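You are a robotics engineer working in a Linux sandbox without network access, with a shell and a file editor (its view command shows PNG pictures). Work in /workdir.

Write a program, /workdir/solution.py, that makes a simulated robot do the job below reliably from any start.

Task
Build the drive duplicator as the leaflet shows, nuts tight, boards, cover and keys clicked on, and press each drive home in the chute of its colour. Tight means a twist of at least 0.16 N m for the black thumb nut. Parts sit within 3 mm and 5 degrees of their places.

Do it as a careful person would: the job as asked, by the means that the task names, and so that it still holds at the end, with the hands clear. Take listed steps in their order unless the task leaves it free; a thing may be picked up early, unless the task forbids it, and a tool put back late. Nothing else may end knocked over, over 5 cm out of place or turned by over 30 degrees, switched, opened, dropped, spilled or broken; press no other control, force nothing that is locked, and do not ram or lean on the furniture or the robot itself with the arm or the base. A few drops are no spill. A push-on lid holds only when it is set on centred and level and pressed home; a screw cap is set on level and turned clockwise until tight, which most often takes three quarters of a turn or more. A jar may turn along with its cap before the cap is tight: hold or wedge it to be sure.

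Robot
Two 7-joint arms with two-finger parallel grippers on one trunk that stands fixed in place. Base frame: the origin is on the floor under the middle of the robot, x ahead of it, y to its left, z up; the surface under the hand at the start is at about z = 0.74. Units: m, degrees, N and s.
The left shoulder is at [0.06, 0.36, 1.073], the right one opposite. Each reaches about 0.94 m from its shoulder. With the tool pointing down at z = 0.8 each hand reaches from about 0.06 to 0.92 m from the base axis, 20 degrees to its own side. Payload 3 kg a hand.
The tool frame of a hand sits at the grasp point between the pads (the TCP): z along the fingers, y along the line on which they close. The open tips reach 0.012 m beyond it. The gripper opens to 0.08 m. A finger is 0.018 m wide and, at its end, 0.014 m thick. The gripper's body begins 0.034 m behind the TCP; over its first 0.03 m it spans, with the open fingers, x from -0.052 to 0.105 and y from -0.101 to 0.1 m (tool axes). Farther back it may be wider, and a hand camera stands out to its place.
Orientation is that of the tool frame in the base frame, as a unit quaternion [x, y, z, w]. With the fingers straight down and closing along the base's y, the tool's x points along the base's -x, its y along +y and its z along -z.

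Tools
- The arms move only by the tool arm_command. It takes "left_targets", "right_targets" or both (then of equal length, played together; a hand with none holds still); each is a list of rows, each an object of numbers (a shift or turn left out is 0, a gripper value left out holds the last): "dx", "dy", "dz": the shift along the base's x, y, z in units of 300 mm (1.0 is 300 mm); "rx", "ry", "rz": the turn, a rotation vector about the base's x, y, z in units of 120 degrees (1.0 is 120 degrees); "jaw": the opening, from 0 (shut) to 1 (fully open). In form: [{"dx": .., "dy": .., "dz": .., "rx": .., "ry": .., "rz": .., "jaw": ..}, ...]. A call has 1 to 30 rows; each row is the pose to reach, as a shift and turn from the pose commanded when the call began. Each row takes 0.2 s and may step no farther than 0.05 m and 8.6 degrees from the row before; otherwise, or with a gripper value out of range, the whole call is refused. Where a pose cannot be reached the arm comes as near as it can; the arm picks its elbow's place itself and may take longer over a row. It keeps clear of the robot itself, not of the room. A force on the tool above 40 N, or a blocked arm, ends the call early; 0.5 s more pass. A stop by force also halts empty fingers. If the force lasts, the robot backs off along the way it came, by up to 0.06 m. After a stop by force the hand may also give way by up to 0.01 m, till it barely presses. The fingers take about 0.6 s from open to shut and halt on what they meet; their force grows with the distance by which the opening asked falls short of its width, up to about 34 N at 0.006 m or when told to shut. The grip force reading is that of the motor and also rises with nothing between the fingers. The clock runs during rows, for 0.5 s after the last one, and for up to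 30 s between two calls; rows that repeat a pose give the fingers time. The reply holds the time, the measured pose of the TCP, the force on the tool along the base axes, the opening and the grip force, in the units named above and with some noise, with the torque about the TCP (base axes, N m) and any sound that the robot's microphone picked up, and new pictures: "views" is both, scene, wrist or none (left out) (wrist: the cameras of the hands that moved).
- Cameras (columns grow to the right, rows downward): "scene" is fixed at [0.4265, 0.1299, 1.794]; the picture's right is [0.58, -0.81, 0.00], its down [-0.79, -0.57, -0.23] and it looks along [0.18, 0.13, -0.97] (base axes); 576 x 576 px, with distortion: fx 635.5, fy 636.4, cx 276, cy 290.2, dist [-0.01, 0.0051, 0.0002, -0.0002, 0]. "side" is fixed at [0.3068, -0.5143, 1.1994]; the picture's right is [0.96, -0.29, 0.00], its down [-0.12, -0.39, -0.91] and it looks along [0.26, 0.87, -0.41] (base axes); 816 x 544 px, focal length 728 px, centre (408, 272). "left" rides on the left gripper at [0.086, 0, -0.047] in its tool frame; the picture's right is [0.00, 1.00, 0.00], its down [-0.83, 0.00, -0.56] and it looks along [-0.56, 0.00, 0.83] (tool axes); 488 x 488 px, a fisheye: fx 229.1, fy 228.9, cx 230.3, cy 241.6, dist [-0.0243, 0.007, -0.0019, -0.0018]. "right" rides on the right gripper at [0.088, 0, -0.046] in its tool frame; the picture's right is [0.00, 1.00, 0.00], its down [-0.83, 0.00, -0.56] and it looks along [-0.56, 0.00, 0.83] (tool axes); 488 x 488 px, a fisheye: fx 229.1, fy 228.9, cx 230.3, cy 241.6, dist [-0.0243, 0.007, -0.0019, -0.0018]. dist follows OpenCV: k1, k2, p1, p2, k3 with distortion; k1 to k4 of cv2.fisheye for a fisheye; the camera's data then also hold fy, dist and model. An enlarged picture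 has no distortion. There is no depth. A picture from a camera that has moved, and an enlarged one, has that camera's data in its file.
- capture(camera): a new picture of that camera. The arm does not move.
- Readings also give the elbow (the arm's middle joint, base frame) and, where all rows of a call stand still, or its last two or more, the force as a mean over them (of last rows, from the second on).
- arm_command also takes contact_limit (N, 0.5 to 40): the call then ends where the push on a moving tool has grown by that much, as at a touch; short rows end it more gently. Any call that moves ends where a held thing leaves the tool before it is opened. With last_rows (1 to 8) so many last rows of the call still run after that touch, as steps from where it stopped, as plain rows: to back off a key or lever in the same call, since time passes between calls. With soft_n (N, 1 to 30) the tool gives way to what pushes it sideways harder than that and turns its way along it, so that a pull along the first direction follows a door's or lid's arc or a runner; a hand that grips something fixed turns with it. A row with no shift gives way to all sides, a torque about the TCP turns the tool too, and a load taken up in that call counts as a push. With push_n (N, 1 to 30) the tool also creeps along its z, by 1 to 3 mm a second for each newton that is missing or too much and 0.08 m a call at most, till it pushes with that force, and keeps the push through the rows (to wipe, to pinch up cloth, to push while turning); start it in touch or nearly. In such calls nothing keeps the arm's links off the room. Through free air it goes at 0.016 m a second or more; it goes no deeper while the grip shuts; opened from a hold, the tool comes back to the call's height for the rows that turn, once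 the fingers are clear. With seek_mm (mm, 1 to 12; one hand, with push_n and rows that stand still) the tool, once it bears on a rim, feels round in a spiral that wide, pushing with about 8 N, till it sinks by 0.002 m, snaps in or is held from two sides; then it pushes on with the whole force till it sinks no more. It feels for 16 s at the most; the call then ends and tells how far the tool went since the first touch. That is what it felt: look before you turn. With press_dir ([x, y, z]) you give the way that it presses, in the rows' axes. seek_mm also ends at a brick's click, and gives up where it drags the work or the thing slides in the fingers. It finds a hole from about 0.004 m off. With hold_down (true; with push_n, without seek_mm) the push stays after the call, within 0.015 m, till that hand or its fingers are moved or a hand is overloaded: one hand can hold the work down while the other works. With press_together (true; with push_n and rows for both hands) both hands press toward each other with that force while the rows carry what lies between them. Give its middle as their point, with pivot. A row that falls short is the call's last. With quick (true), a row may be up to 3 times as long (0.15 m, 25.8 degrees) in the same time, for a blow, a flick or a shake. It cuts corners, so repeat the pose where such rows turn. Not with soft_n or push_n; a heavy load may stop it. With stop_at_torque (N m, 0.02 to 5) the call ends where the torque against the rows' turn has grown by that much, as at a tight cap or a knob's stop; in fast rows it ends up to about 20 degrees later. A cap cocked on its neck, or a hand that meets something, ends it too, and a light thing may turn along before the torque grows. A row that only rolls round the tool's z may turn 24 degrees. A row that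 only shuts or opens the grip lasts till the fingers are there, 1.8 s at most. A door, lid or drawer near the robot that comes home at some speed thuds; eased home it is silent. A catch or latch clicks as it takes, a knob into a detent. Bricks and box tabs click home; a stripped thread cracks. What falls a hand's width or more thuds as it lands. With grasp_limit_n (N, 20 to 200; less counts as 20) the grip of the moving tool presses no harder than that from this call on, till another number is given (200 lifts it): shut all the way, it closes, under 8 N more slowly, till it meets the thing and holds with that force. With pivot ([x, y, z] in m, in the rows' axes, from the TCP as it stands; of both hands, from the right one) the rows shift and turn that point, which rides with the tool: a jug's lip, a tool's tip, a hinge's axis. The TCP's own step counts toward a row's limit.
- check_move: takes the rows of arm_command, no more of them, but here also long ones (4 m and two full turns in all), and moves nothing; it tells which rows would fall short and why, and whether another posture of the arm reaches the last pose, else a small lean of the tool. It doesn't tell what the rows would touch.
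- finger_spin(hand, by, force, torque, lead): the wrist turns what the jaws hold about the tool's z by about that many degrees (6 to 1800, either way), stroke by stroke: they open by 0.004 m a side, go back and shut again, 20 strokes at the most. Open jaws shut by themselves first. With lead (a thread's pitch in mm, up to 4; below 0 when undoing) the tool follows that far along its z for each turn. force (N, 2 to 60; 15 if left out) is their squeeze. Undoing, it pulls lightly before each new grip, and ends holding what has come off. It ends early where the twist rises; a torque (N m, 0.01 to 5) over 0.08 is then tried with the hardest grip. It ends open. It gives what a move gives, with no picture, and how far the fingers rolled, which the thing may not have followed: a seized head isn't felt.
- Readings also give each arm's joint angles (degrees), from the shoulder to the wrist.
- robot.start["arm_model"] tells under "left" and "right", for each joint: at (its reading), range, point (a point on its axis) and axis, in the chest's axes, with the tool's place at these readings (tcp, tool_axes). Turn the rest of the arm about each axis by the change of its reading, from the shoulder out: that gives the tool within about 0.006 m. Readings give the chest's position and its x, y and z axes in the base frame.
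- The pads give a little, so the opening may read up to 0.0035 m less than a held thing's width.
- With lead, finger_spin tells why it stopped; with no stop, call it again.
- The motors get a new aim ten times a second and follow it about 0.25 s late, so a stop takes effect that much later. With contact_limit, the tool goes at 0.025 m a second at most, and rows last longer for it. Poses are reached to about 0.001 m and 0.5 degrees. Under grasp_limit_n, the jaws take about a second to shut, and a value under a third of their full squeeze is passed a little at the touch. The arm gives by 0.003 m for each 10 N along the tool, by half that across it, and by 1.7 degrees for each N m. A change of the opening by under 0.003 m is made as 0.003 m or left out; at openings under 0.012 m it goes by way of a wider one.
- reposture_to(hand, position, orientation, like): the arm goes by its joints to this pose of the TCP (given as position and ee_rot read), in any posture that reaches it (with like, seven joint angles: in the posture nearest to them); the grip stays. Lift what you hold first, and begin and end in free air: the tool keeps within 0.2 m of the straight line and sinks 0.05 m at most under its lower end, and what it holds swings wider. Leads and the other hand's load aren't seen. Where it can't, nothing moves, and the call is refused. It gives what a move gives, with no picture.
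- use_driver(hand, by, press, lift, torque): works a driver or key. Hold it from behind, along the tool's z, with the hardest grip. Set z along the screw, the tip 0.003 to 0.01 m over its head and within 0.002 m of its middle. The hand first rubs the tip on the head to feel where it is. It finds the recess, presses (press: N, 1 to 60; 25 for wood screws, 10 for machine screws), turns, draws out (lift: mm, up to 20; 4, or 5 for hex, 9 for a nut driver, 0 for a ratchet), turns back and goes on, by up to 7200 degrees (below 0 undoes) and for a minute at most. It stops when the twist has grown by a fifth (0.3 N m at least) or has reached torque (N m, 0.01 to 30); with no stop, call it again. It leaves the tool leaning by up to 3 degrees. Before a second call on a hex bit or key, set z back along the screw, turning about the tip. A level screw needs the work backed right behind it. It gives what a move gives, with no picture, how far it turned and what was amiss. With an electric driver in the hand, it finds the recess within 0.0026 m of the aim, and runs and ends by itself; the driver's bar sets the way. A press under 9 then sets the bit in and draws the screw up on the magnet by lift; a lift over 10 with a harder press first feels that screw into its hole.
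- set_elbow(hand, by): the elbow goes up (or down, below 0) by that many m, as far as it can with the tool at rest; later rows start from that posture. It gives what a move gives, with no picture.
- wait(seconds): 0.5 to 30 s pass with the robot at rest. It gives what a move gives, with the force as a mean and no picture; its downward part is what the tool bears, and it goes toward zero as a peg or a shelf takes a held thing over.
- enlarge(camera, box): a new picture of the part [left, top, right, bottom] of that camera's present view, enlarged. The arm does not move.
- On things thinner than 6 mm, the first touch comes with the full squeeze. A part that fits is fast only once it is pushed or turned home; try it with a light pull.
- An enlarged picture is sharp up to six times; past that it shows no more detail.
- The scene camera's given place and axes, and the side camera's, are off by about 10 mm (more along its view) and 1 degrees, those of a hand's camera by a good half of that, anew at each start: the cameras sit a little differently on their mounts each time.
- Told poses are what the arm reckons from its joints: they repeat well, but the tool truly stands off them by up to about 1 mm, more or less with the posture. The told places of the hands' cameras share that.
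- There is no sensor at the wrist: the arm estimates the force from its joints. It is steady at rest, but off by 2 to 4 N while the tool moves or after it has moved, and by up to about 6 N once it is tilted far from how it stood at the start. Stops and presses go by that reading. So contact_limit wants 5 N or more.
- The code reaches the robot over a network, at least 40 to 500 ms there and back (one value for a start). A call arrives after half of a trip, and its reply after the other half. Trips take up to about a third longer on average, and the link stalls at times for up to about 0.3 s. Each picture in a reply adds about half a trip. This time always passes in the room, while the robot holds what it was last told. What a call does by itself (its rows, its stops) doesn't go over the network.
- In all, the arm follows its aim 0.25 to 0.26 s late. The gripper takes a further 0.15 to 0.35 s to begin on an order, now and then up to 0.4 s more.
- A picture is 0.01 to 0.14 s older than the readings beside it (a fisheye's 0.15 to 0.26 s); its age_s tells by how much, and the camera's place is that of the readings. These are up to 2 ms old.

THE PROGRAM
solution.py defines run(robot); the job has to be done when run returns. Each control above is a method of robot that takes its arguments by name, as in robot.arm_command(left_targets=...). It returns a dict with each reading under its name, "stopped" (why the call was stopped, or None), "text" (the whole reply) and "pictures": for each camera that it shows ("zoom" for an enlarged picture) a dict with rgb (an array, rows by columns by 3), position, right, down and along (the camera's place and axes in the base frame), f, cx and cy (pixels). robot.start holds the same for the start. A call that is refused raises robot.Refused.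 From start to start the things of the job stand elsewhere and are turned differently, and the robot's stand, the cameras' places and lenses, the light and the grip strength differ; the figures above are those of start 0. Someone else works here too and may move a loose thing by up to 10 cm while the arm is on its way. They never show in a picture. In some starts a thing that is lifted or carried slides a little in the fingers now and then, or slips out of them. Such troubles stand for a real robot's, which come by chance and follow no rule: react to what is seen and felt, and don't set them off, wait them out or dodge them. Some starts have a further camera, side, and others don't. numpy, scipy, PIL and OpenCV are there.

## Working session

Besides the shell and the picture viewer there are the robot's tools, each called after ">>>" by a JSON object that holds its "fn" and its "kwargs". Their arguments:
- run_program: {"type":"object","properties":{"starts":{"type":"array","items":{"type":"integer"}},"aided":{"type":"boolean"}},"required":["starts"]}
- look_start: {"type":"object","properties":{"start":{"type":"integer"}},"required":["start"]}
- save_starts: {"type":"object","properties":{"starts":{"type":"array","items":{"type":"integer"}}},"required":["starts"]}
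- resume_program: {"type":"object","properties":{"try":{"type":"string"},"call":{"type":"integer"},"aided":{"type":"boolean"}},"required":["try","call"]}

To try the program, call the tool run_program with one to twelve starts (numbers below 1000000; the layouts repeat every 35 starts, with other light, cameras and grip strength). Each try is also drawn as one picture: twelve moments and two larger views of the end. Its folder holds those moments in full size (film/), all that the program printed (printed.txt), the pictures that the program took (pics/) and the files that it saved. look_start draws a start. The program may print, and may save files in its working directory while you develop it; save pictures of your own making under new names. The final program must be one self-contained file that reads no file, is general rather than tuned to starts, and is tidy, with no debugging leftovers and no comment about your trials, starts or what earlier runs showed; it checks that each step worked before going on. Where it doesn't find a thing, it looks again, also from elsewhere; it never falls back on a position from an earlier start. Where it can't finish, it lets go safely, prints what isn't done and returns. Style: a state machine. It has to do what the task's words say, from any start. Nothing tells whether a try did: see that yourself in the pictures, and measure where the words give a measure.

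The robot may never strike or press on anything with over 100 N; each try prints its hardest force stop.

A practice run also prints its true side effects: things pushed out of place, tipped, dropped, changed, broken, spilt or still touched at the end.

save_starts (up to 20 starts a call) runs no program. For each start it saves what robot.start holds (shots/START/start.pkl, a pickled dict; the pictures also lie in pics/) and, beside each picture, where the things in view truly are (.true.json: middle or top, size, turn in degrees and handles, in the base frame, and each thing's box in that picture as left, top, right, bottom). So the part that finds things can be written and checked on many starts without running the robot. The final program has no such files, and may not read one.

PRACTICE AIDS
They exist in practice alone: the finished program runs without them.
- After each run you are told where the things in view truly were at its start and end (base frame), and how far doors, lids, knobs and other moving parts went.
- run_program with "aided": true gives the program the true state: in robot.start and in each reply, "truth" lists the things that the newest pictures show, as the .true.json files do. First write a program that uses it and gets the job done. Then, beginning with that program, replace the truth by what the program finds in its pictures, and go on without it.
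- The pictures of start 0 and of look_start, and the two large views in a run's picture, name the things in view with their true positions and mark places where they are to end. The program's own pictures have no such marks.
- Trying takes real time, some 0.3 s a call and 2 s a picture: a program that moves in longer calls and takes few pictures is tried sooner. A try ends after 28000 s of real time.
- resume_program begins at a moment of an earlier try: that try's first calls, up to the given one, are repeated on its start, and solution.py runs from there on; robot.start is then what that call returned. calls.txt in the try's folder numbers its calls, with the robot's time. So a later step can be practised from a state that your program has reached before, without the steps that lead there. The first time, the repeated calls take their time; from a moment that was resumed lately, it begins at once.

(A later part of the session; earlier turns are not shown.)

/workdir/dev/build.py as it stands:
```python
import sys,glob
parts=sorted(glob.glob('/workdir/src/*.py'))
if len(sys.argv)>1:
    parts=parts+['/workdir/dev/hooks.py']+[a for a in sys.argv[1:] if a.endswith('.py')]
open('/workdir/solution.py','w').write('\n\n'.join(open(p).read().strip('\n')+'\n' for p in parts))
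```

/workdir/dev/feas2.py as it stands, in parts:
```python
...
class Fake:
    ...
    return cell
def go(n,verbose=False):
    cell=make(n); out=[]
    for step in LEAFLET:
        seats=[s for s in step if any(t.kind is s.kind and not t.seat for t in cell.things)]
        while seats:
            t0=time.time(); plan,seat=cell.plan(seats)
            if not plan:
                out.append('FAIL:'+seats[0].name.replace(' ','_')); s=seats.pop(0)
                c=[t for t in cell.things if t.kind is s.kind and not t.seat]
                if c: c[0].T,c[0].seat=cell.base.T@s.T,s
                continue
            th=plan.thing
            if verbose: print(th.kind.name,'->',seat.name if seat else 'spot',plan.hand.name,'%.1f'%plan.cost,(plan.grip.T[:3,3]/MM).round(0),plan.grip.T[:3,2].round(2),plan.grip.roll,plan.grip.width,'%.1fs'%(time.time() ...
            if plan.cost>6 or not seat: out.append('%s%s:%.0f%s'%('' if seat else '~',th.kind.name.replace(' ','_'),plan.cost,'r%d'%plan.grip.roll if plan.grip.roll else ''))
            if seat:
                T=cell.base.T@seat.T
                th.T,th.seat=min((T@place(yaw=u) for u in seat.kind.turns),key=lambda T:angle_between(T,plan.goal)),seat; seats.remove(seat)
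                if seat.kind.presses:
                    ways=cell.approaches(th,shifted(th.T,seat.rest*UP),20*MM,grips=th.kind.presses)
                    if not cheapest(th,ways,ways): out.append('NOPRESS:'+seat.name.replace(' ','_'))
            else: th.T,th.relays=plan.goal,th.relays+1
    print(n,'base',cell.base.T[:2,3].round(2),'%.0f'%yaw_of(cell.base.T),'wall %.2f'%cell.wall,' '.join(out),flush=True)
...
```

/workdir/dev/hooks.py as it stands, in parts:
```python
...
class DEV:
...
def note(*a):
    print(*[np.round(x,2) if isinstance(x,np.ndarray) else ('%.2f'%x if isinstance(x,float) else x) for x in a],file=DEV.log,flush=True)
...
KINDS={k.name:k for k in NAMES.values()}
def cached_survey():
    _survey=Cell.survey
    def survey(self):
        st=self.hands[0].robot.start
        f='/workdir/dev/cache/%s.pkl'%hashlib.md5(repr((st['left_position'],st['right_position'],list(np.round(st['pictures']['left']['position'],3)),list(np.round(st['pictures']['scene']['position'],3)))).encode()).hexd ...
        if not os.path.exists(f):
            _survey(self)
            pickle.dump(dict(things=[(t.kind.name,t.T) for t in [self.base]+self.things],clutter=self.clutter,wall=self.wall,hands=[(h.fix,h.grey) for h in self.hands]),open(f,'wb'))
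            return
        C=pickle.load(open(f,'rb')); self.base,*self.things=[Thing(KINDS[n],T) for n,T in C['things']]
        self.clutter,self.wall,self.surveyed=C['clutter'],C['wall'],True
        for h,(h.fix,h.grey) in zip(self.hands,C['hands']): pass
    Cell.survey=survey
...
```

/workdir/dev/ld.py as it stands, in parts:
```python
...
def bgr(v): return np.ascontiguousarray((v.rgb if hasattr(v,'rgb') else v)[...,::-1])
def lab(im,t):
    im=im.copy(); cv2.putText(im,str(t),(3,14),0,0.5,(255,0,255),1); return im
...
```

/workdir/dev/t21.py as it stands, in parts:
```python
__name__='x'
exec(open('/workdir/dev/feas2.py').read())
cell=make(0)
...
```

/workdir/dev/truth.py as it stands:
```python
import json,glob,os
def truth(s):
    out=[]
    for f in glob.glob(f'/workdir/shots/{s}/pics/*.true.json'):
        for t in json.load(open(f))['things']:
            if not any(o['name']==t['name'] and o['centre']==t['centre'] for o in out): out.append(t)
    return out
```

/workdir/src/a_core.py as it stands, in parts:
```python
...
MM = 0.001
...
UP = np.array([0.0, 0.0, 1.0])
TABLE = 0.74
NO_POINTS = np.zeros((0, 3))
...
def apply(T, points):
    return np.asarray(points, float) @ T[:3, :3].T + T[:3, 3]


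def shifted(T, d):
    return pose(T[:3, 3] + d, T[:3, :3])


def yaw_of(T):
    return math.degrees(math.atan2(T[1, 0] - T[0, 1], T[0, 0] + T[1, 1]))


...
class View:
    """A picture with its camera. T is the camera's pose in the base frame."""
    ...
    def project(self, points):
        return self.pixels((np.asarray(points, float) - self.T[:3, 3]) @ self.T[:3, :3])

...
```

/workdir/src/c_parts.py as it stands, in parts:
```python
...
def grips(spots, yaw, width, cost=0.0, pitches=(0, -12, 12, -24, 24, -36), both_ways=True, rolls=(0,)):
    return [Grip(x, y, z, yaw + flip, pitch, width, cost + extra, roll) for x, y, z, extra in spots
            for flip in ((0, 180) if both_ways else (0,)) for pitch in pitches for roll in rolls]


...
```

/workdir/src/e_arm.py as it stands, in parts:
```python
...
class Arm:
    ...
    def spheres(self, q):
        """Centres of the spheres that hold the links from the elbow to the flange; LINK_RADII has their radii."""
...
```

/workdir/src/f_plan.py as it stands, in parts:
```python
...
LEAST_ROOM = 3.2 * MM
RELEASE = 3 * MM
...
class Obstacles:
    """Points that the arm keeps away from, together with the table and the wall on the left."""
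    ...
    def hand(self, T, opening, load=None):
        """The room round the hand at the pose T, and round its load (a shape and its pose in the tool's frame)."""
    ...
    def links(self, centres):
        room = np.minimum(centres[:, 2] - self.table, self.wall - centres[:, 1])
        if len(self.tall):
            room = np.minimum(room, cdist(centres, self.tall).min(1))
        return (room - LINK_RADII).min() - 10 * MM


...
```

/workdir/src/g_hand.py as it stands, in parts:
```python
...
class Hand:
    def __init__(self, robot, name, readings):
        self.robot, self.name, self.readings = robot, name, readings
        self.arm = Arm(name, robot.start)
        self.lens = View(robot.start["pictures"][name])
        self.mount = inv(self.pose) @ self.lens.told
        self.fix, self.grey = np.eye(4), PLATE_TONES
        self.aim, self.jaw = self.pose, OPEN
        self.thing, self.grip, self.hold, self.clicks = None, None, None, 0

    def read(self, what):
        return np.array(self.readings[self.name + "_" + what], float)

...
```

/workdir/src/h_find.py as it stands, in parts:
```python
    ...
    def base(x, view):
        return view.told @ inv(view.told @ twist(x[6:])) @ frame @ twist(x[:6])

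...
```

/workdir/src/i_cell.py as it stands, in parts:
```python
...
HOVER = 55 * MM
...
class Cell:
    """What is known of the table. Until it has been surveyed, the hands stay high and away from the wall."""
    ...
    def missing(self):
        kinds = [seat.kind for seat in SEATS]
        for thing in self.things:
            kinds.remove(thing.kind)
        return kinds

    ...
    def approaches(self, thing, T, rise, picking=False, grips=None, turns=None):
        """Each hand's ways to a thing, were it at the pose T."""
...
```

```bash
cd /workdir && python3 - <<'EOF'
p='/workdir/dev/feas2.py'; s=open(p).read()
s=s.replace("def go(n,verbose=False):",'''def why(cell,th,T,rise,picking):
    res=[]
    for a in cell.approaches(th,T,rise,picking):
        for i,g in enumerate(a.grips):
            for j in range(len(a.places)):
                if a.costs[i,j]<np.inf:
                    c,X=a.hand.arm.spheres(a.postures[i,j]); o=a.obstacles
                    l=o.links(c[0]); h=min(o.hand(shifted(X[0],u*rise*UP),g.opening if picking else g.width+RELEASE) for u in (0,.15,.4,.7,1))
                    res.append((min(l,h),l,h,a,i,j))
    res.sort(key=lambda r:-r[0])
    print('   ','pick' if picking else 'put',th.kind.name,T[:2,3],'yaw %.0f'%yaw_of(T),'far',[round(float(np.linalg.norm((h.arm.shoulder-T[:3,3])[:2])),3) for h in cell.hands],'n',len(res),'ok',sum(r[0]>LEAST_ROOM for r in res))
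    for m,l,h,a,i,j in res[:2]:
        g=a.grips[i]; c,X=a.hand.arm.spheres(a.postures[i,j]); rooms=[]
        for o in cell.things+[cell.base]:
            ob=Obstacles(apply(o.T,o.kind.shape.skin),0,9); rooms.append((min(ob.links(c[0]),ob.hand(X[0],g.opening)),o.kind.name))
        ob=Obstacles(NO_POINTS,0,cell.wall); rooms.append((min(ob.links(c[0]),ob.hand(X[0],g.opening)),'wall'))
        ob=Obstacles(cell.clutter,0,9); rooms.append((min(ob.links(c[0]),ob.hand(X[0],g.opening)),'rack'))
        print('       %s links %.0f hand %.0f'%(a.hand.name,l*1e3,h*1e3),(g.T[:3,3]/MM).round(0),'w%.0f'%(g.width*1e3),X[0][:3,2].round(2),[(n,round(r*1e3)) for r,n in sorted(rooms)[:2]])
def go(n,verbose=False):''')
s=s.replace("""                out.append('FAIL:'""","""                for th in cell.things:
                    if th.kind is seats[0].kind and not th.seat:
                        why(cell,th,th.T,HOVER,True); why(cell,th,shifted(cell.base.T@seats[0].T,seats[0].rest*UP),seats[0].entry-seats[0].rest+10*MM,False)
                out.append('FAIL:'""")
open(p,'w').write(s)
EOF
export OMP_NUM_THREADS=1 OPENBLAS_NUM_THREADS=1; (python3 dev/feas2.py 0 5 10 15 17 > /tmp/f1.txt &  python3 dev/feas2.py 20 23 27 30 33 > /tmp/f2.txt; wait); cat /tmp/f1.txt /tmp/f2.txt
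```

```text
    pick thumb nut [0.832 0.089] yaw -109 far [0.818, 0.893] n 49 ok 0
       left links -5 hand -4 [-2.  0. 15.] w24 [ 0.09 -0.11 -0.99] [('teal drive', -5), ('orange drive', -2)]
       left links 19 hand -8 [ 7.  0. 16.] w24 [ 0.11 -0.58 -0.81] [('teal drive', -8), ('rack', 2)]
    put thumb nut [0.659 0.364] yaw -87 far [0.599, 0.94] n 169 ok 120
       left links 64 hand 11 [ 0.  0. 14.] w24 [ 0. -0. -1.] [('clamp bar', 11), ('base', 17)]
       left links 64 hand 11 [ 0.  0. 14.] w24 [-0. -0. -1.] [('clamp bar', 11), ('base', 17)]
0 base [0.64 0.28] -87 wall 0.70 FAIL:left_thumb_nut ~switch_board:12 cover:8
    pick clamp bar [0.846 0.517] yaw 85 far [0.802, 1.178] n 8 ok 3
       left links 81 hand 8 [-5.  0. 21.] w64 [ 0.04  0.41 -0.91] [('clamp bar', 8), ('wall', 50)]
       left links 52 hand 8 [-2.  0. 20.] w64 [ 0.02  0.21 -0.98] [('clamp bar', 8), ('wall', 36)]
    put clamp bar [0.668 0.061] yaw -90 far [0.677, 0.74] n 37 ok 0
       right links 19 hand 2 [ 2.  0. 20.] w64 [-0.   -0.21 -0.98] [('teal chute', 2), ('orange chute', 2)]
       left links 19 hand 2 [ 2.  0. 20.] w64 [ 0.   -0.21 -0.98] [('orange chute', 2), ('teal chute', 2)]
    pick thumb nut [ 0.574 -0.128] yaw 127 far [0.709, 0.564] n 327 ok 300
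       left links 48 hand 8 [-2.  0. 15.] w24 [-0.14  0.02 -0.99] [('thumb nut', 8), ('rack', 31)]
       right links 48 hand 8 [-2.  0. 15.] w24 [-0.14  0.02 -0.99] [('thumb nut', 8), ('rack', 31)]
    put thumb nut [0.668 0.061] yaw -90 far [0.677, 0.74] n 320 ok 35
       right links 29 hand 9 [ 3.  0. 16.] w24 [-0.07 -0.27 -0.96] [('teal drive', 10), ('orange chute', 10)]
       left links 29 hand 9 [ 3.  0. 16.] w24 [-0.07 -0.27 -0.96] [('teal drive', 10), ('orange chute', 10)]
5 base [0.64 0.15] -90 wall 0.60 FAIL:right_clamp_bar FAIL:right_thumb_nut cover:8
    pick teal chute [0.918 0.171] yaw -84 far [0.879, 1.009] n 2 ok 0
       left links 68 hand 2 [53.  5. 50.] w4 [ 0.4   0.04 -0.91] [('teal chute', 2), ('clamp bar', 66)]
       left links 68 hand 2 [-53.  -5.  50.] w4 [ 0.4   0.04 -0.91] [('teal chute', 2), ('clamp bar', 47)]
    put teal chute [0.718 0.14 ] yaw -90 far [0.694, 0.826] n 183 ok 76
       left links 80 hand 25 [-25.  16.  50.] w4 [ 0.  0. -1.] [('orange chute', 22), ('connector board', 27)]
       left links 80 hand 25 [ 0. 16. 50.] w4 [ 0.  0. -1.] [('orange chute', 22), ('connector board', 27)]
10 base [0.67 0.14] -90 wall 0.60 FAIL:teal_chute cover:8 teal_drive:35r20
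    pick display [0.77  0.495] yaw -37 far [0.723, 1.111] n 18 ok 0
       left links 20 hand -6 [ 0.  7. 22.] w42 [ 0.35  0.47 -0.81] [('wall', -6), ('display', 8)]
       left links 20 hand -14 [-0. -5. 22.] w42 [ 0.24  0.32 -0.91] [('wall', -14), ('display', 8)]
    put display [0.465 0.103] yaw -60 far [0.48, 0.615] n 41 ok 12
       left links 57 hand 7 [ 0.  0. 20.] w18 [-0.  0. -1.] [('orange chute', 3), ('teal chute', 11)]
       right links 57 hand 7 [ 0.  0. 20.] w18 [-0. -0. -1.] [('orange chute', 3), ('teal chute', 11)]
    pick cover [0.922 0.412] yaw -41 far [0.864, 1.157] n 10 ok 0
       left links -10 hand -11 [-30.   0.  18.] w39 [ 0.31 -0.27 -0.91] [('wall', -11), ('cover', 8)]
       left links -24 hand -7 [-7.  0. 18.] w39 [ 0.44 -0.39 -0.81] [('wall', -24), ('cover', 8)]
    put cover [0.482 0.073] yaw -60 far [0.51, 0.605] n 104 ok 6
       left links 61 hand 3 [-68.   0.  16.] w39 [ 0.25 -0.43 -0.87] [('orange chute', 4), ('clamp bar', 5)]
       left links 61 hand 3 [68.  0. 16.] w39 [-0.25  0.43 -0.87] [('orange chute', 4), ('clamp bar', 5)]
15 base [0.52 0.1 ] -60 wall 0.55 connector_board:6 ~thumb_nut:8 FAIL:display FAIL:cover
    pick thumb nut [ 0.917 -0.148] yaw -128 far [0.996, 0.883] n 3 ok 0
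       right links -5 hand -22 [ 7.  0. 16.] w24 [ 0.54  0.22 -0.81] [('teal drive', -21), ('orange drive', -5)]
       right links -21 hand -24 [ 7.  0. 16.] w24 [ 0.58  0.07 -0.81] [('teal drive', -22), ('orange drive', -21)]
    put thumb nut [0.675 0.085] yaw -90 far [0.674, 0.759] n 304 ok 215
       left links 64 hand 11 [ 0.  0. 14.] w24 [-0. -0. -1.] [('clamp bar', 11), ('base', 17)]
       left links 64 hand 11 [ 0.  0. 14.] w24 [ 0.  0. -1.] [('teal chute', 10), ('clamp bar', 11)]
17 base [0.65 0.17] -90 wall 0.60 FAIL:right_thumb_nut ~cover:15 cover:8
    pick thumb nut [ 0.903 -0.106] yaw 168 far [0.963, 0.881] n 2 ok 0
       right links -10 hand -20 [ 7.  0. 16.] w24 [ 0.56  0.18 -0.81] [('teal drive', -20), ('orange drive', -10)]
       right links -22 hand -11 [ 7.  0. 16.] w24 [ 0.59  0.03 -0.81] [('teal drive', -22), ('orange drive', -18)]
    put thumb nut [0.674 0.261] yaw -90 far [0.622, 0.873] n 177 ok 116
       left links 64 hand 11 [ 0.  0. 14.] w24 [ 0. -0. -1.] [('orange chute', 10), ('clamp bar', 11)]
       left links 64 hand 11 [ 0.  0. 14.] w24 [ 0. -0. -1.] [('clamp bar', 11), ('base', 17)]
    pick display [0.717 0.546] yaw -30 far [0.683, 1.119] n 20 ok 0
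       left links 26 hand -2 [-0. -5. 22.] w42 [ 0.2   0.35 -0.91] [('wall', -2), ('display', 8)]
       left links 29 hand -6 [ 0.  7. 22.] w42 [ 0.29  0.51 -0.81] [('wall', -6), ('display', 8)]
    put display [0.6   0.207] yaw -90 far [0.561, 0.783] n 33 ok 10
       right links 57 hand 6 [ 0.  0. 20.] w18 [ 0.  0. -1.] [('orange chute', 3), ('teal chute', 11)]
       left links 57 hand 6 [ 0.  0. 20.] w18 [-0. -0. -1.] [('orange chute', 3), ('teal chute', 11)]
20 base [0.65 0.17] -90 wall 0.60 ~thumb_nut:8 FAIL:left_thumb_nut FAIL:display cover:8
    pick cover [0.866 0.429] yaw -92 far [0.809, 1.128] n 0 ok 0
    put cover [0.623 0.127] yaw -87 far [0.61, 0.744] n 93 ok 5
       right links 61 hand 3 [68.  0. 16.] w39 [-0.03  0.5  -0.87] [('orange chute', 4), ('clamp bar', 5)]
       right links 61 hand 3 [68. -0. 16.] w39 [-0.03  0.5  -0.87] [('orange chute', 4), ('clamp bar', 5)]
23 base [0.67 0.13] -87 wall 0.55 ~clamp_bar:11 FAIL:cover
    pick thumb nut [ 0.892 -0.076] yaw 152 far [0.939, 0.879] n 2 ok 0
       right links -48 hand -12 [ 7.  0. 16.] w24 [ 0.56  0.17 -0.81] [('orange drive', -48), ('teal drive', -45)]
       right links -56 hand -6 [ 7.  0. 16.] w24 [ 0.59  0.02 -0.81] [('orange drive', -56), ('teal drive', -45)]
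    put thumb nut [0.662 0.255] yaw -94 far [0.611, 0.861] n 185 ok 119
       left links 64 hand 11 [ 0.  0. 14.] w24 [-0. -0. -1.] [('clamp bar', 11), ('base', 17)]
       left links 64 hand 11 [ 0.  0. 14.] w24 [-0. -0. -1.] [('clamp bar', 11), ('base', 17)]
    pick red key [0.567 0.549] yaw 141 far [0.541, 1.041] n 124 ok 0
       left links 17 hand 3 [-2.  0. 15.] w15 [-0.02  0.21 -0.98] [('wall', 3), ('red key', 8)]
       left links 14 hand 2 [-2.  0. 15.] w15 [ 0.03  0.21 -0.98] [('wall', 2), ('red key', 8)]
    put red key [0.58  0.146] yaw -94 far [0.562, 0.726] n 240 ok 89
       right links 60 hand 7 [ 0.  0. 14.] w15 [ 0. -0. -1.] [('orange chute', 4), ('cover', 7)]
       right links 60 hand 7 [ 0.  0. 14.] w15 [-0. -0. -1.] [('orange chute', 4), ('cover', 7)]
27 base [0.63 0.17] -94 wall 0.60 FAIL:left_thumb_nut cover:8 FAIL:red_key
    pick teal chute [0.883 0.079] yaw -93 far [0.87, 0.933] n 2 ok 0
       left links 64 hand 2 [-53.  -5.  50.] w4 [ 0.41 -0.02 -0.91] [('teal chute', 2), ('connector board', 39)]
       left links 64 hand 2 [53.  5. 50.] w4 [ 0.41 -0.02 -0.91] [('teal chute', 2), ('clamp bar', 59)]
    put teal chute [0.72 0.09] yaw -93 far [0.713, 0.799] n 201 ok 83
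       right links 80 hand 25 [-25. -16.  50.] w4 [ 0.  0. -1.] [('orange chute', 22), ('connector board', 31)]
       left links 80 hand 25 [-25.  16.  50.] w4 [-0. -0. -1.] [('orange chute', 22), ('connector board', 27)]
30 base [0.67 0.09] -93 wall 0.55 FAIL:teal_chute ~thumb_nut:8 cover:8 teal_drive:18r5
    pick clamp bar [0.58  0.578] yaw -44 far [0.564, 1.072] n 20 ok 0
       left links 70 hand 2 [ 7.  0. 21.] w64 [-0.42  0.41 -0.81] [('wall', 2), ('clamp bar', 8)]
       left links 1 hand 5 [ 0.  7. 21.] w20 [ 0.41  0.42 -0.81] [('wall', 1), ('clamp bar', 8)]
    put clamp bar [0.711 0.139] yaw -92 far [0.687, 0.82] n 30 ok 1
       left links 31 hand 4 [ 0.  0. 19.] w64 [-0. -0. -1.] [('orange chute', 6), ('teal chute', 6)]
       left links 0 hand 4 [ 2.  0. 20.] w64 [ 0.01  0.21 -0.98] [('orange drive', 0), ('orange chute', 6)]
33 base [0.69 0.23] -92 wall 0.65 FAIL:right_clamp_bar cover:8
```

```bash
cd /workdir && cat > dev/t22.py <<'EOF'
__name__='x'
exec(open('/workdir/dev/feas2.py').read())
import json
walls={}; ims=[]
for n in range(35):
    st=Fake(n).start; v=View(st['pictures']['scene'])
    X,Y=np.meshgrid(np.arange(0.1,1.15,.003),np.arange(0.8,-0.6,-.003)); uv=v.project(np.stack([X,Y,0*X+TABLE],-1)).astype(np.float32)
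    im=cv2.remap(bgr(v),uv[...,0],uv[...,1],cv2.INTER_LINEAR)
    if n in(0,15,17,20,27,33):
        for y in np.arange(-.5,.8,.1): cv2.putText(im,'%.1f'%y,(0,int((.8-y)/.003)+4),0,0.35,(255,0,255),1)
        for x in np.arange(.2,1.1,.1): cv2.putText(im,'%.1f'%x,(int((x-.1)/.003)-8,460),0,0.35,(255,0,255),1)
        ims.append(lab(im,n))
cv2.imwrite('v/a.png',np.vstack([np.hstack(ims[:3]),np.hstack(ims[3:])]))
EOF
python3 dev/t22.py
```

```text
(no output)
```

View /workdir/v/a.png

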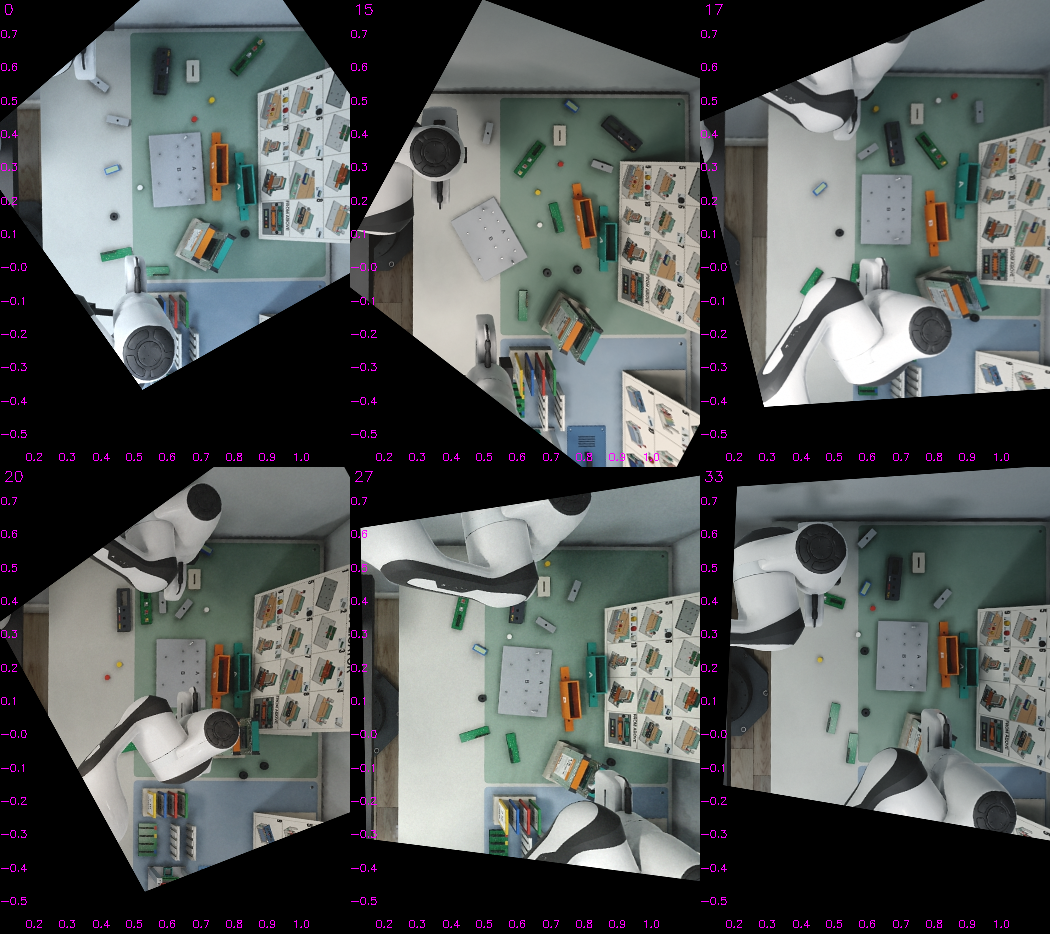

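```bash
cd /workdir && python3 - <<'EOF'
p='/workdir/dev/hooks.py'; s=open(p).read()
s=s.replace("""        f='/workdir/dev/cache/%s.pkl'%hashlib.md5(repr((st['left_position'],st['right_position'],list(np.round(st['pictures']['left']['position'],3)),list(np.round(st['pictures']['scene']['position'],3)))).encode()).hexdigest()[:10]
""","""        f=cache_file(st)
""")
s=s.replace("def cached_survey():","""def cache_file(st):
    return '/workdir/dev/cache/%s.pkl'%hashlib.md5(repr(np.round(np.r_[st['left_position'],st['right_position'],st['pictures']['scene']['position']],3).tolist()).encode()).hexdigest()[:10]
def cached_survey():""")
open(p,'w').write(s)
EOF
rm dev/cache/*.pkl
cat > dev/e11.py <<'EOF'
cached_survey()
def run(robot):
    DEV.tag='survey'
    cell=Cell(robot); cell.survey()
    note('missing',[k.name for k in cell.missing()],'wall',cell.wall,'clutter',len(cell.clutter))
EOF
python3 dev/build.py dev/e11.py; df -h /workdir | tail -1; du -sh runs
```

```text
/dev/vda        252G  3.1G   79G   4% /
1.5G	runs
```

>>> {"fn": "run_program", "kwargs": {"starts": [0,1,2,3,4,5,6], "aided": true}}

```text
start 0: the program ran to its end; ended at 158 s after 161 calls; force stops 0; side effects: none; picture: runs/019_start0/film.png
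truly, at the start (base frame, m): duplicator base middle [0.637, 0.275, 0.759], turned -87.0 degrees; orange drive chute middle [0.751, 0.283, 0.766], turned -90.0 degrees; teal drive chute middle [0.825, 0.225, 0.766], turned -85.0 degrees; clamp bar middle [0.414, 0.524, 0.747], turned 52.0 degrees; clamp bar middle [0.467, 0.417, 0.747], turned 78.0 degrees; connector board middle [0.458, 0.033, 0.747], turned 11.0 degrees; target drive middle [0.674, 0.072, 0.817], turned -119.0 degrees; connector board middle [0.565, -0.017, 0.747], turned -179.0 degrees; source drive middle [0.719, 0.047, 0.817], turned -119.0 degrees; black thumb nut middle [0.832, 0.089, 0.746], turned -109.0 degrees; black thumb nut middle [0.453, 0.143, 0.746], turned 93.0 degrees; switch board middle [0.844, 0.598, 0.751], turned 48.0 degrees; display module middle [0.449, 0.277, 0.748], turned 18.0 degrees; switch cover middle [0.596, 0.556, 0.748], turned 84.0 degrees; white key cap middle [0.529, 0.225, 0.746], turned 67.0 degrees; red key cap middle [0.688, 0.42, 0.746], turned -158.0 degrees
truly, at the end (base frame, m): duplicator base middle [0.637, 0.275, 0.759], turned -87.0 degrees; orange drive chute middle [0.751, 0.283, 0.766], turned -90.0 degrees; teal drive chute middle [0.825, 0.225, 0.766], turned -85.0 degrees; clamp bar middle [0.414, 0.524, 0.747], turned 52.0 degrees; clamp bar middle [0.467, 0.417, 0.747], turned 78.0 degrees; connector board middle [0.458, 0.033, 0.747], turned 11.0 degrees; target drive middle [0.674, 0.072, 0.817], turned -119.0 degrees; connector board middle [0.565, -0.017, 0.747], turned -179.0 degrees; source drive middle [0.719, 0.047, 0.817], turned -119.0 degrees; black thumb nut middle [0.832, 0.089, 0.746], turned -109.0 degrees; black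 thumb nut middle [0.453, 0.143, 0.746], turned 93.0 degrees; switch board middle [0.844, 0.598, 0.751], turned 48.0 degrees; display module middle [0.449, 0.277, 0.748], turned 18.0 degrees; switch cover middle [0.596, 0.556, 0.748], turned 84.0 degrees; white key cap middle [0.529, 0.225, 0.746], turned 67.0 degrees; red key cap middle [0.688, 0.42, 0.746], turned -158.0 degrees

start 1: the program ran to its end; ended at 167 s after 174 calls; force stops 0; side effects: none; picture: runs/019_start1/film.png
truly, at the start (base frame, m): duplicator base middle [0.68, 0.134, 0.759], turned -92.0 degrees; orange drive chute middle [0.81, 0.105, 0.766], turned -92.0 degrees; teal drive chute middle [0.868, 0.083, 0.766], turned -89.0 degrees; clamp bar middle [0.775, 0.327, 0.747], turned 164.0 degrees; clamp bar middle [0.824, 0.479, 0.747], turned -25.0 degrees; connector board middle [0.518, -0.105, 0.747], turned 140.0 degrees; target drive middle [0.809, -0.122, 0.817], turned -73.0 degrees; connector board middle [0.524, 0.032, 0.747], turned -107.0 degrees; source drive middle [0.858, -0.107, 0.817], turned -73.0 degrees; black thumb nut middle [0.719, -0.058, 0.746], turned -22.0 degrees; black thumb nut middle [0.814, -0.241, 0.746], turned 39.0 degrees; switch board middle [0.535, 0.313, 0.751], turned -155.0 degrees; display module middle [0.64, 0.418, 0.748], turned -58.0 degrees; switch cover middle [0.527, 0.185, 0.748], turned -90.0 degrees; white key cap middle [0.821, 0.375, 0.746], turned 112.0 degrees; red key cap middle [0.704, 0.338, 0.746], turned -166.0 degrees
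truly, at the end (base frame, m): duplicator base middle [0.68, 0.134, 0.759], turned -92.0 degrees; orange drive chute middle [0.81, 0.105, 0.766], turned -92.0 degrees; teal drive chute middle [0.868, 0.083, 0.766], turned -89.0 degrees; clamp bar middle [0.775, 0.327, 0.747], turned 164.0 degrees; clamp bar middle [0.824, 0.479, 0.747], turned -25.0 degrees; connector board middle [0.518, -0.105, 0.747], turned 140.0 degrees; target drive middle [0.809, -0.122, 0.817], turned -73.0 degrees; connector board middle [0.524, 0.032, 0.747], turned -107.0 degrees; source drive middle [0.858, -0.107, 0.817], turned -73.0 degrees; black thumb nut middle [0.719, -0.058, 0.746], turned -22.0 degrees; black thumb nut middle [0.814, -0.241, 0.746], turned 39.0 degrees; switch board middle [0.535, 0.313, 0.751], turned -155.0 degrees; display module middle [0.64, 0.418, 0.748], turned -58.0 degrees; switch cover middle [0.527, 0.185, 0.748], turned -90.0 degrees; white key cap middle [0.821, 0.375, 0.746], turned 112.0 degrees; red key cap middle [0.704, 0.338, 0.746], turned -166.0 degrees

start 2: the program ran to its end; ended at 137 s after 172 calls; force stops 0; side effects: none; picture: runs/019_start2/film.png
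truly, at the start (base frame, m): duplicator base middle [0.66, 0.135, 0.759], turned -94.0 degrees; orange drive chute middle [0.809, 0.097, 0.766], turned -83.0 degrees; teal drive chute middle [0.871, 0.102, 0.766], turned -90.0 degrees; clamp bar middle [0.86, 0.41, 0.747], turned -99.0 degrees; clamp bar middle [0.793, 0.249, 0.747], turned 149.0 degrees; connector board middle [0.557, -0.074, 0.747], turned -166.0 degrees; target drive middle [0.816, -0.09, 0.817], turned -83.0 degrees; connector board middle [0.821, -0.216, 0.747], turned -79.0 degrees; source drive middle [0.868, -0.083, 0.817], turned -83.0 degrees; black thumb nut middle [0.641, -0.069, 0.746], turned -179.0 degrees; black thumb nut middle [0.505, 0.1, 0.746], turned 31.0 degrees; switch board middle [0.487, 0.408, 0.751], turned -178.0 degrees; display module middle [0.458, 0.344, 0.748], turned -176.0 degrees; switch cover middle [0.629, 0.355, 0.748], turned -106.0 degrees; white key cap middle [0.77, 0.322, 0.746], turned -93.0 degrees; red key cap middle [0.514, 0.221, 0.746], turned 166.0 degrees
truly, at the end (base frame, m): duplicator base middle [0.66, 0.135, 0.759], turned -94.0 degrees; orange drive chute middle [0.809, 0.097, 0.766], turned -83.0 degrees; teal drive chute middle [0.871, 0.102, 0.766], turned -90.0 degrees; clamp bar middle [0.86, 0.41, 0.747], turned -99.0 degrees; clamp bar middle [0.793, 0.249, 0.747], turned 149.0 degrees; connector board middle [0.557, -0.074, 0.747], turned -166.0 degrees; target drive middle [0.816, -0.09, 0.817], turned -83.0 degrees; connector board middle [0.821, -0.216, 0.747], turned -79.0 degrees; source drive middle [0.868, -0.083, 0.817], turned -83.0 degrees; black thumb nut middle [0.641, -0.069, 0.746], turned -179.0 degrees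; black thumb nut middle [0.505, 0.1, 0.746], turned 31.0 degrees; switch board middle [0.487, 0.408, 0.751], turned -178.0 degrees; display module middle [0.458, 0.344, 0.748], turned -176.0 degrees; switch cover middle [0.629, 0.355, 0.748], turned -106.0 degrees; white key cap middle [0.77, 0.322, 0.746], turned -93.0 degrees; red key cap middle [0.514, 0.221, 0.746], turned 166.0 degrees

start 3: the program ran to its end; ended at 132 s after 173 calls; force stops 0; side effects: none; picture: runs/019_start3/film.png
truly, at the start (base frame, m): duplicator base middle [0.628, 0.144, 0.759], turned 98.0 degrees; orange drive chute middle [0.767, 0.166, 0.766], turned -98.0 degrees; teal drive chute middle [0.835, 0.192, 0.766], turned -92.0 degrees; clamp bar middle [0.647, 0.307, 0.747], turned 111.0 degrees; clamp bar middle [0.413, 0.336, 0.747], turned 164.0 degrees; connector board middle [0.49, 0.084, 0.747], turned 89.0 degrees; target drive middle [0.759, -0.029, 0.817], turned -84.0 degrees; connector board middle [0.465, -0.117, 0.747], turned -73.0 degrees; source drive middle [0.811, -0.023, 0.817], turned -84.0 degrees; black thumb nut middle [0.678, -0.032, 0.746], turned 41.0 degrees; black thumb nut middle [0.388, 0.052, 0.746], turned 99.0 degrees; switch board middle [0.576, 0.426, 0.751], turned 11.0 degrees; display module middle [0.655, 0.532, 0.748], turned -170.0 degrees; switch cover middle [0.433, 0.265, 0.748], turned 1.0 degrees; white key cap middle [0.813, 0.332, 0.746], turned -114.0 degrees; red key cap middle [0.735, 0.345, 0.746], turned 131.0 degrees
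truly, at the end (base frame, m): duplicator base middle [0.628, 0.144, 0.759], turned 98.0 degrees; orange drive chute middle [0.767, 0.166, 0.766], turned -98.0 degrees; teal drive chute middle [0.835, 0.192, 0.766], turned -92.0 degrees; clamp bar middle [0.647, 0.307, 0.747], turned 111.0 degrees; clamp bar middle [0.413, 0.336, 0.747], turned 164.0 degrees; connector board middle [0.49, 0.084, 0.747], turned 89.0 degrees; target drive middle [0.759, -0.029, 0.817], turned -84.0 degrees; connector board middle [0.465, -0.117, 0.747], turned -73.0 degrees; source drive middle [0.811, -0.023, 0.817], turned -84.0 degrees; black thumb nut middle [0.678, -0.032, 0.746], turned 41.0 degrees; black thumb nut middle [0.388, 0.052, 0.746], turned 99.0 degrees; switch board middle [0.576, 0.426, 0.751], turned 11.0 degrees; display module middle [0.655, 0.532, 0.748], turned -170.0 degrees; switch cover middle [0.433, 0.265, 0.748], turned 1.0 degrees; white key cap middle [0.813, 0.332, 0.746], turned -114.0 degrees; red key cap middle [0.735, 0.345, 0.746], turned 131.0 degrees

start 4: the program ran to its end; ended at 153 s after 182 calls; force stops 0; side effects: none; picture: runs/019_start4/film.png
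truly, at the start (base frame, m): duplicator base middle [0.608, 0.104, 0.759], turned -19.0 degrees; orange drive chute middle [0.789, 0.086, 0.766], turned -104.0 degrees; teal drive chute middle [0.876, 0.08, 0.766], turned -85.0 degrees; clamp bar middle [0.607, 0.262, 0.747], turned 82.0 degrees; clamp bar middle [0.81, 0.3, 0.747], turned 66.0 degrees; connector board middle [0.683, -0.182, 0.747], turned -170.0 degrees; target drive middle [0.804, -0.098, 0.817], turned -90.0 degrees; connector board middle [0.46, -0.189, 0.747], turned 175.0 degrees; source drive middle [0.856, -0.098, 0.817], turned -90.0 degrees; black thumb nut middle [0.413, 0.022, 0.746], turned -73.0 degrees; black thumb nut middle [0.608, -0.078, 0.746], turned 95.0 degrees; switch board middle [0.459, 0.357, 0.751], turned -47.0 degrees; display module middle [0.682, 0.316, 0.748], turned 142.0 degrees; switch cover middle [0.636, 0.414, 0.748], turned -138.0 degrees; white key cap middle [0.853, 0.461, 0.746], turned 129.0 degrees; red key cap middle [0.583, 0.326, 0.746], turned -135.0 degrees
truly, at the end (base frame, m): duplicator base middle [0.608, 0.104, 0.759], turned -19.0 degrees; orange drive chute middle [0.789, 0.086, 0.766], turned -104.0 degrees; teal drive chute middle [0.876, 0.08, 0.766], turned -85.0 degrees; clamp bar middle [0.607, 0.262, 0.747], turned 82.0 degrees; clamp bar middle [0.81, 0.3, 0.747], turned 66.0 degrees; connector board middle [0.683, -0.182, 0.747], turned -170.0 degrees; target drive middle [0.804, -0.098, 0.817], turned -90.0 degrees; connector board middle [0.46, -0.189, 0.747], turned 175.0 degrees; source drive middle [0.856, -0.098, 0.817], turned -90.0 degrees; black thumb nut middle [0.413, 0.022, 0.746], turned -73.0 degrees; black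 thumb nut middle [0.608, -0.078, 0.746], turned 95.0 degrees; switch board middle [0.459, 0.357, 0.751], turned -47.0 degrees; display module middle [0.682, 0.316, 0.748], turned 142.0 degrees; switch cover middle [0.636, 0.414, 0.748], turned -138.0 degrees; white key cap middle [0.853, 0.461, 0.746], turned 129.0 degrees; red key cap middle [0.583, 0.326, 0.746], turned -135.0 degrees

start 5: the program ran to its end; ended at 219 s after 177 calls; force stops 0; side effects: none; picture: runs/019_start5/film.png
truly, at the start (base frame, m): duplicator base middle [0.641, 0.149, 0.759], turned -90.0 degrees; orange drive chute middle [0.762, 0.149, 0.766], turned -94.0 degrees; teal drive chute middle [0.823, 0.152, 0.766], turned -90.0 degrees; clamp bar middle [0.585, 0.337, 0.747], turned 101.0 degrees; clamp bar middle [0.846, 0.517, 0.747], turned 85.0 degrees; connector board middle [0.402, 0.13, 0.747], turned -132.0 degrees; target drive middle [0.706, -0.034, 0.817], turned -89.0 degrees; connector board middle [0.539, -0.049, 0.747], turned 62.0 degrees; source drive middle [0.758, -0.033, 0.817], turned -89.0 degrees; black thumb nut middle [0.574, -0.128, 0.746], turned 127.0 degrees; black thumb nut middle [0.453, -0.03, 0.746], turned -180.0 degrees; switch board middle [0.582, 0.442, 0.751], turned 90.0 degrees; display module middle [0.414, 0.444, 0.748], turned -133.0 degrees; switch cover middle [0.434, 0.289, 0.748], turned -142.0 degrees; white key cap middle [0.737, 0.421, 0.746], turned -175.0 degrees; red key cap middle [0.523, 0.447, 0.746], turned 87.0 degrees
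truly, at the end (base frame, m): duplicator base middle [0.641, 0.149, 0.759], turned -90.0 degrees; orange drive chute middle [0.762, 0.149, 0.766], turned -94.0 degrees; teal drive chute middle [0.823, 0.152, 0.766], turned -90.0 degrees; clamp bar middle [0.585, 0.337, 0.747], turned 101.0 degrees; clamp bar middle [0.846, 0.517, 0.747], turned 85.0 degrees; connector board middle [0.402, 0.13, 0.747], turned -132.0 degrees; target drive middle [0.706, -0.034, 0.817], turned -89.0 degrees; connector board middle [0.539, -0.049, 0.747], turned 62.0 degrees; source drive middle [0.758, -0.033, 0.817], turned -89.0 degrees; black thumb nut middle [0.574, -0.128, 0.746], turned 127.0 degrees; black thumb nut middle [0.453, -0.03, 0.746], turned -180.0 degrees; switch board middle [0.582, 0.442, 0.751], turned 90.0 degrees; display module middle [0.414, 0.444, 0.748], turned -133.0 degrees; switch cover middle [0.434, 0.289, 0.748], turned -142.0 degrees; white key cap middle [0.737, 0.421, 0.746], turned -175.0 degrees; red key cap middle [0.523, 0.447, 0.746], turned 87.0 degrees

start 6: the program ran to its end; ended at 155 s after 176 calls; force stops 0; side effects: none; picture: runs/019_start6/film.png
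truly, at the start (base frame, m): duplicator base middle [0.591, 0.118, 0.759], turned -95.0 degrees; orange drive chute middle [0.727, 0.111, 0.766], turned -83.0 degrees; teal drive chute middle [0.81, 0.119, 0.766], turned -79.0 degrees; clamp bar middle [0.814, 0.363, 0.747], turned -174.0 degrees; clamp bar middle [0.705, 0.265, 0.747], turned -75.0 degrees; connector board middle [0.564, -0.118, 0.747], turned 61.0 degrees; target drive middle [0.742, -0.098, 0.817], turned -94.0 degrees; connector board middle [0.439, 0.091, 0.747], turned -44.0 degrees; source drive middle [0.793, -0.102, 0.817], turned -94.0 degrees; black thumb nut middle [0.461, 0.017, 0.746], turned -126.0 degrees; black thumb nut middle [0.664, -0.144, 0.746], turned 114.0 degrees; switch board middle [0.385, 0.37, 0.751], turned -1.0 degrees; display module middle [0.745, 0.325, 0.748], turned -94.0 degrees; switch cover middle [0.572, 0.325, 0.748], turned 93.0 degrees; white key cap middle [0.638, -0.074, 0.746], turned 5.0 degrees; red key cap middle [0.416, 0.254, 0.746], turned -48.0 degrees
truly, at the end (base frame, m): duplicator base middle [0.591, 0.118, 0.759], turned -95.0 degrees; orange drive chute middle [0.727, 0.111, 0.766], turned -83.0 degrees; teal drive chute middle [0.81, 0.119, 0.766], turned -79.0 degrees; clamp bar middle [0.814, 0.363, 0.747], turned -174.0 degrees; clamp bar middle [0.705, 0.265, 0.747], turned -75.0 degrees; connector board middle [0.564, -0.118, 0.747], turned 61.0 degrees; target drive middle [0.742, -0.098, 0.817], turned -94.0 degrees; connector board middle [0.439, 0.091, 0.747], turned -44.0 degrees; source drive middle [0.793, -0.102, 0.817], turned -94.0 degrees; black thumb nut middle [0.461, 0.017, 0.746], turned -126.0 degrees;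 black thumb nut middle [0.664, -0.144, 0.746], turned 114.0 degrees; switch board middle [0.385, 0.37, 0.751], turned -1.0 degrees; display module middle [0.745, 0.325, 0.748], turned -94.0 degrees; switch cover middle [0.572, 0.325, 0.748], turned 93.0 degrees; white key cap middle [0.638, -0.074, 0.746], turned 5.0 degrees; red key cap middle [0.416, 0.254, 0.746], turned -48.0 degrees
```

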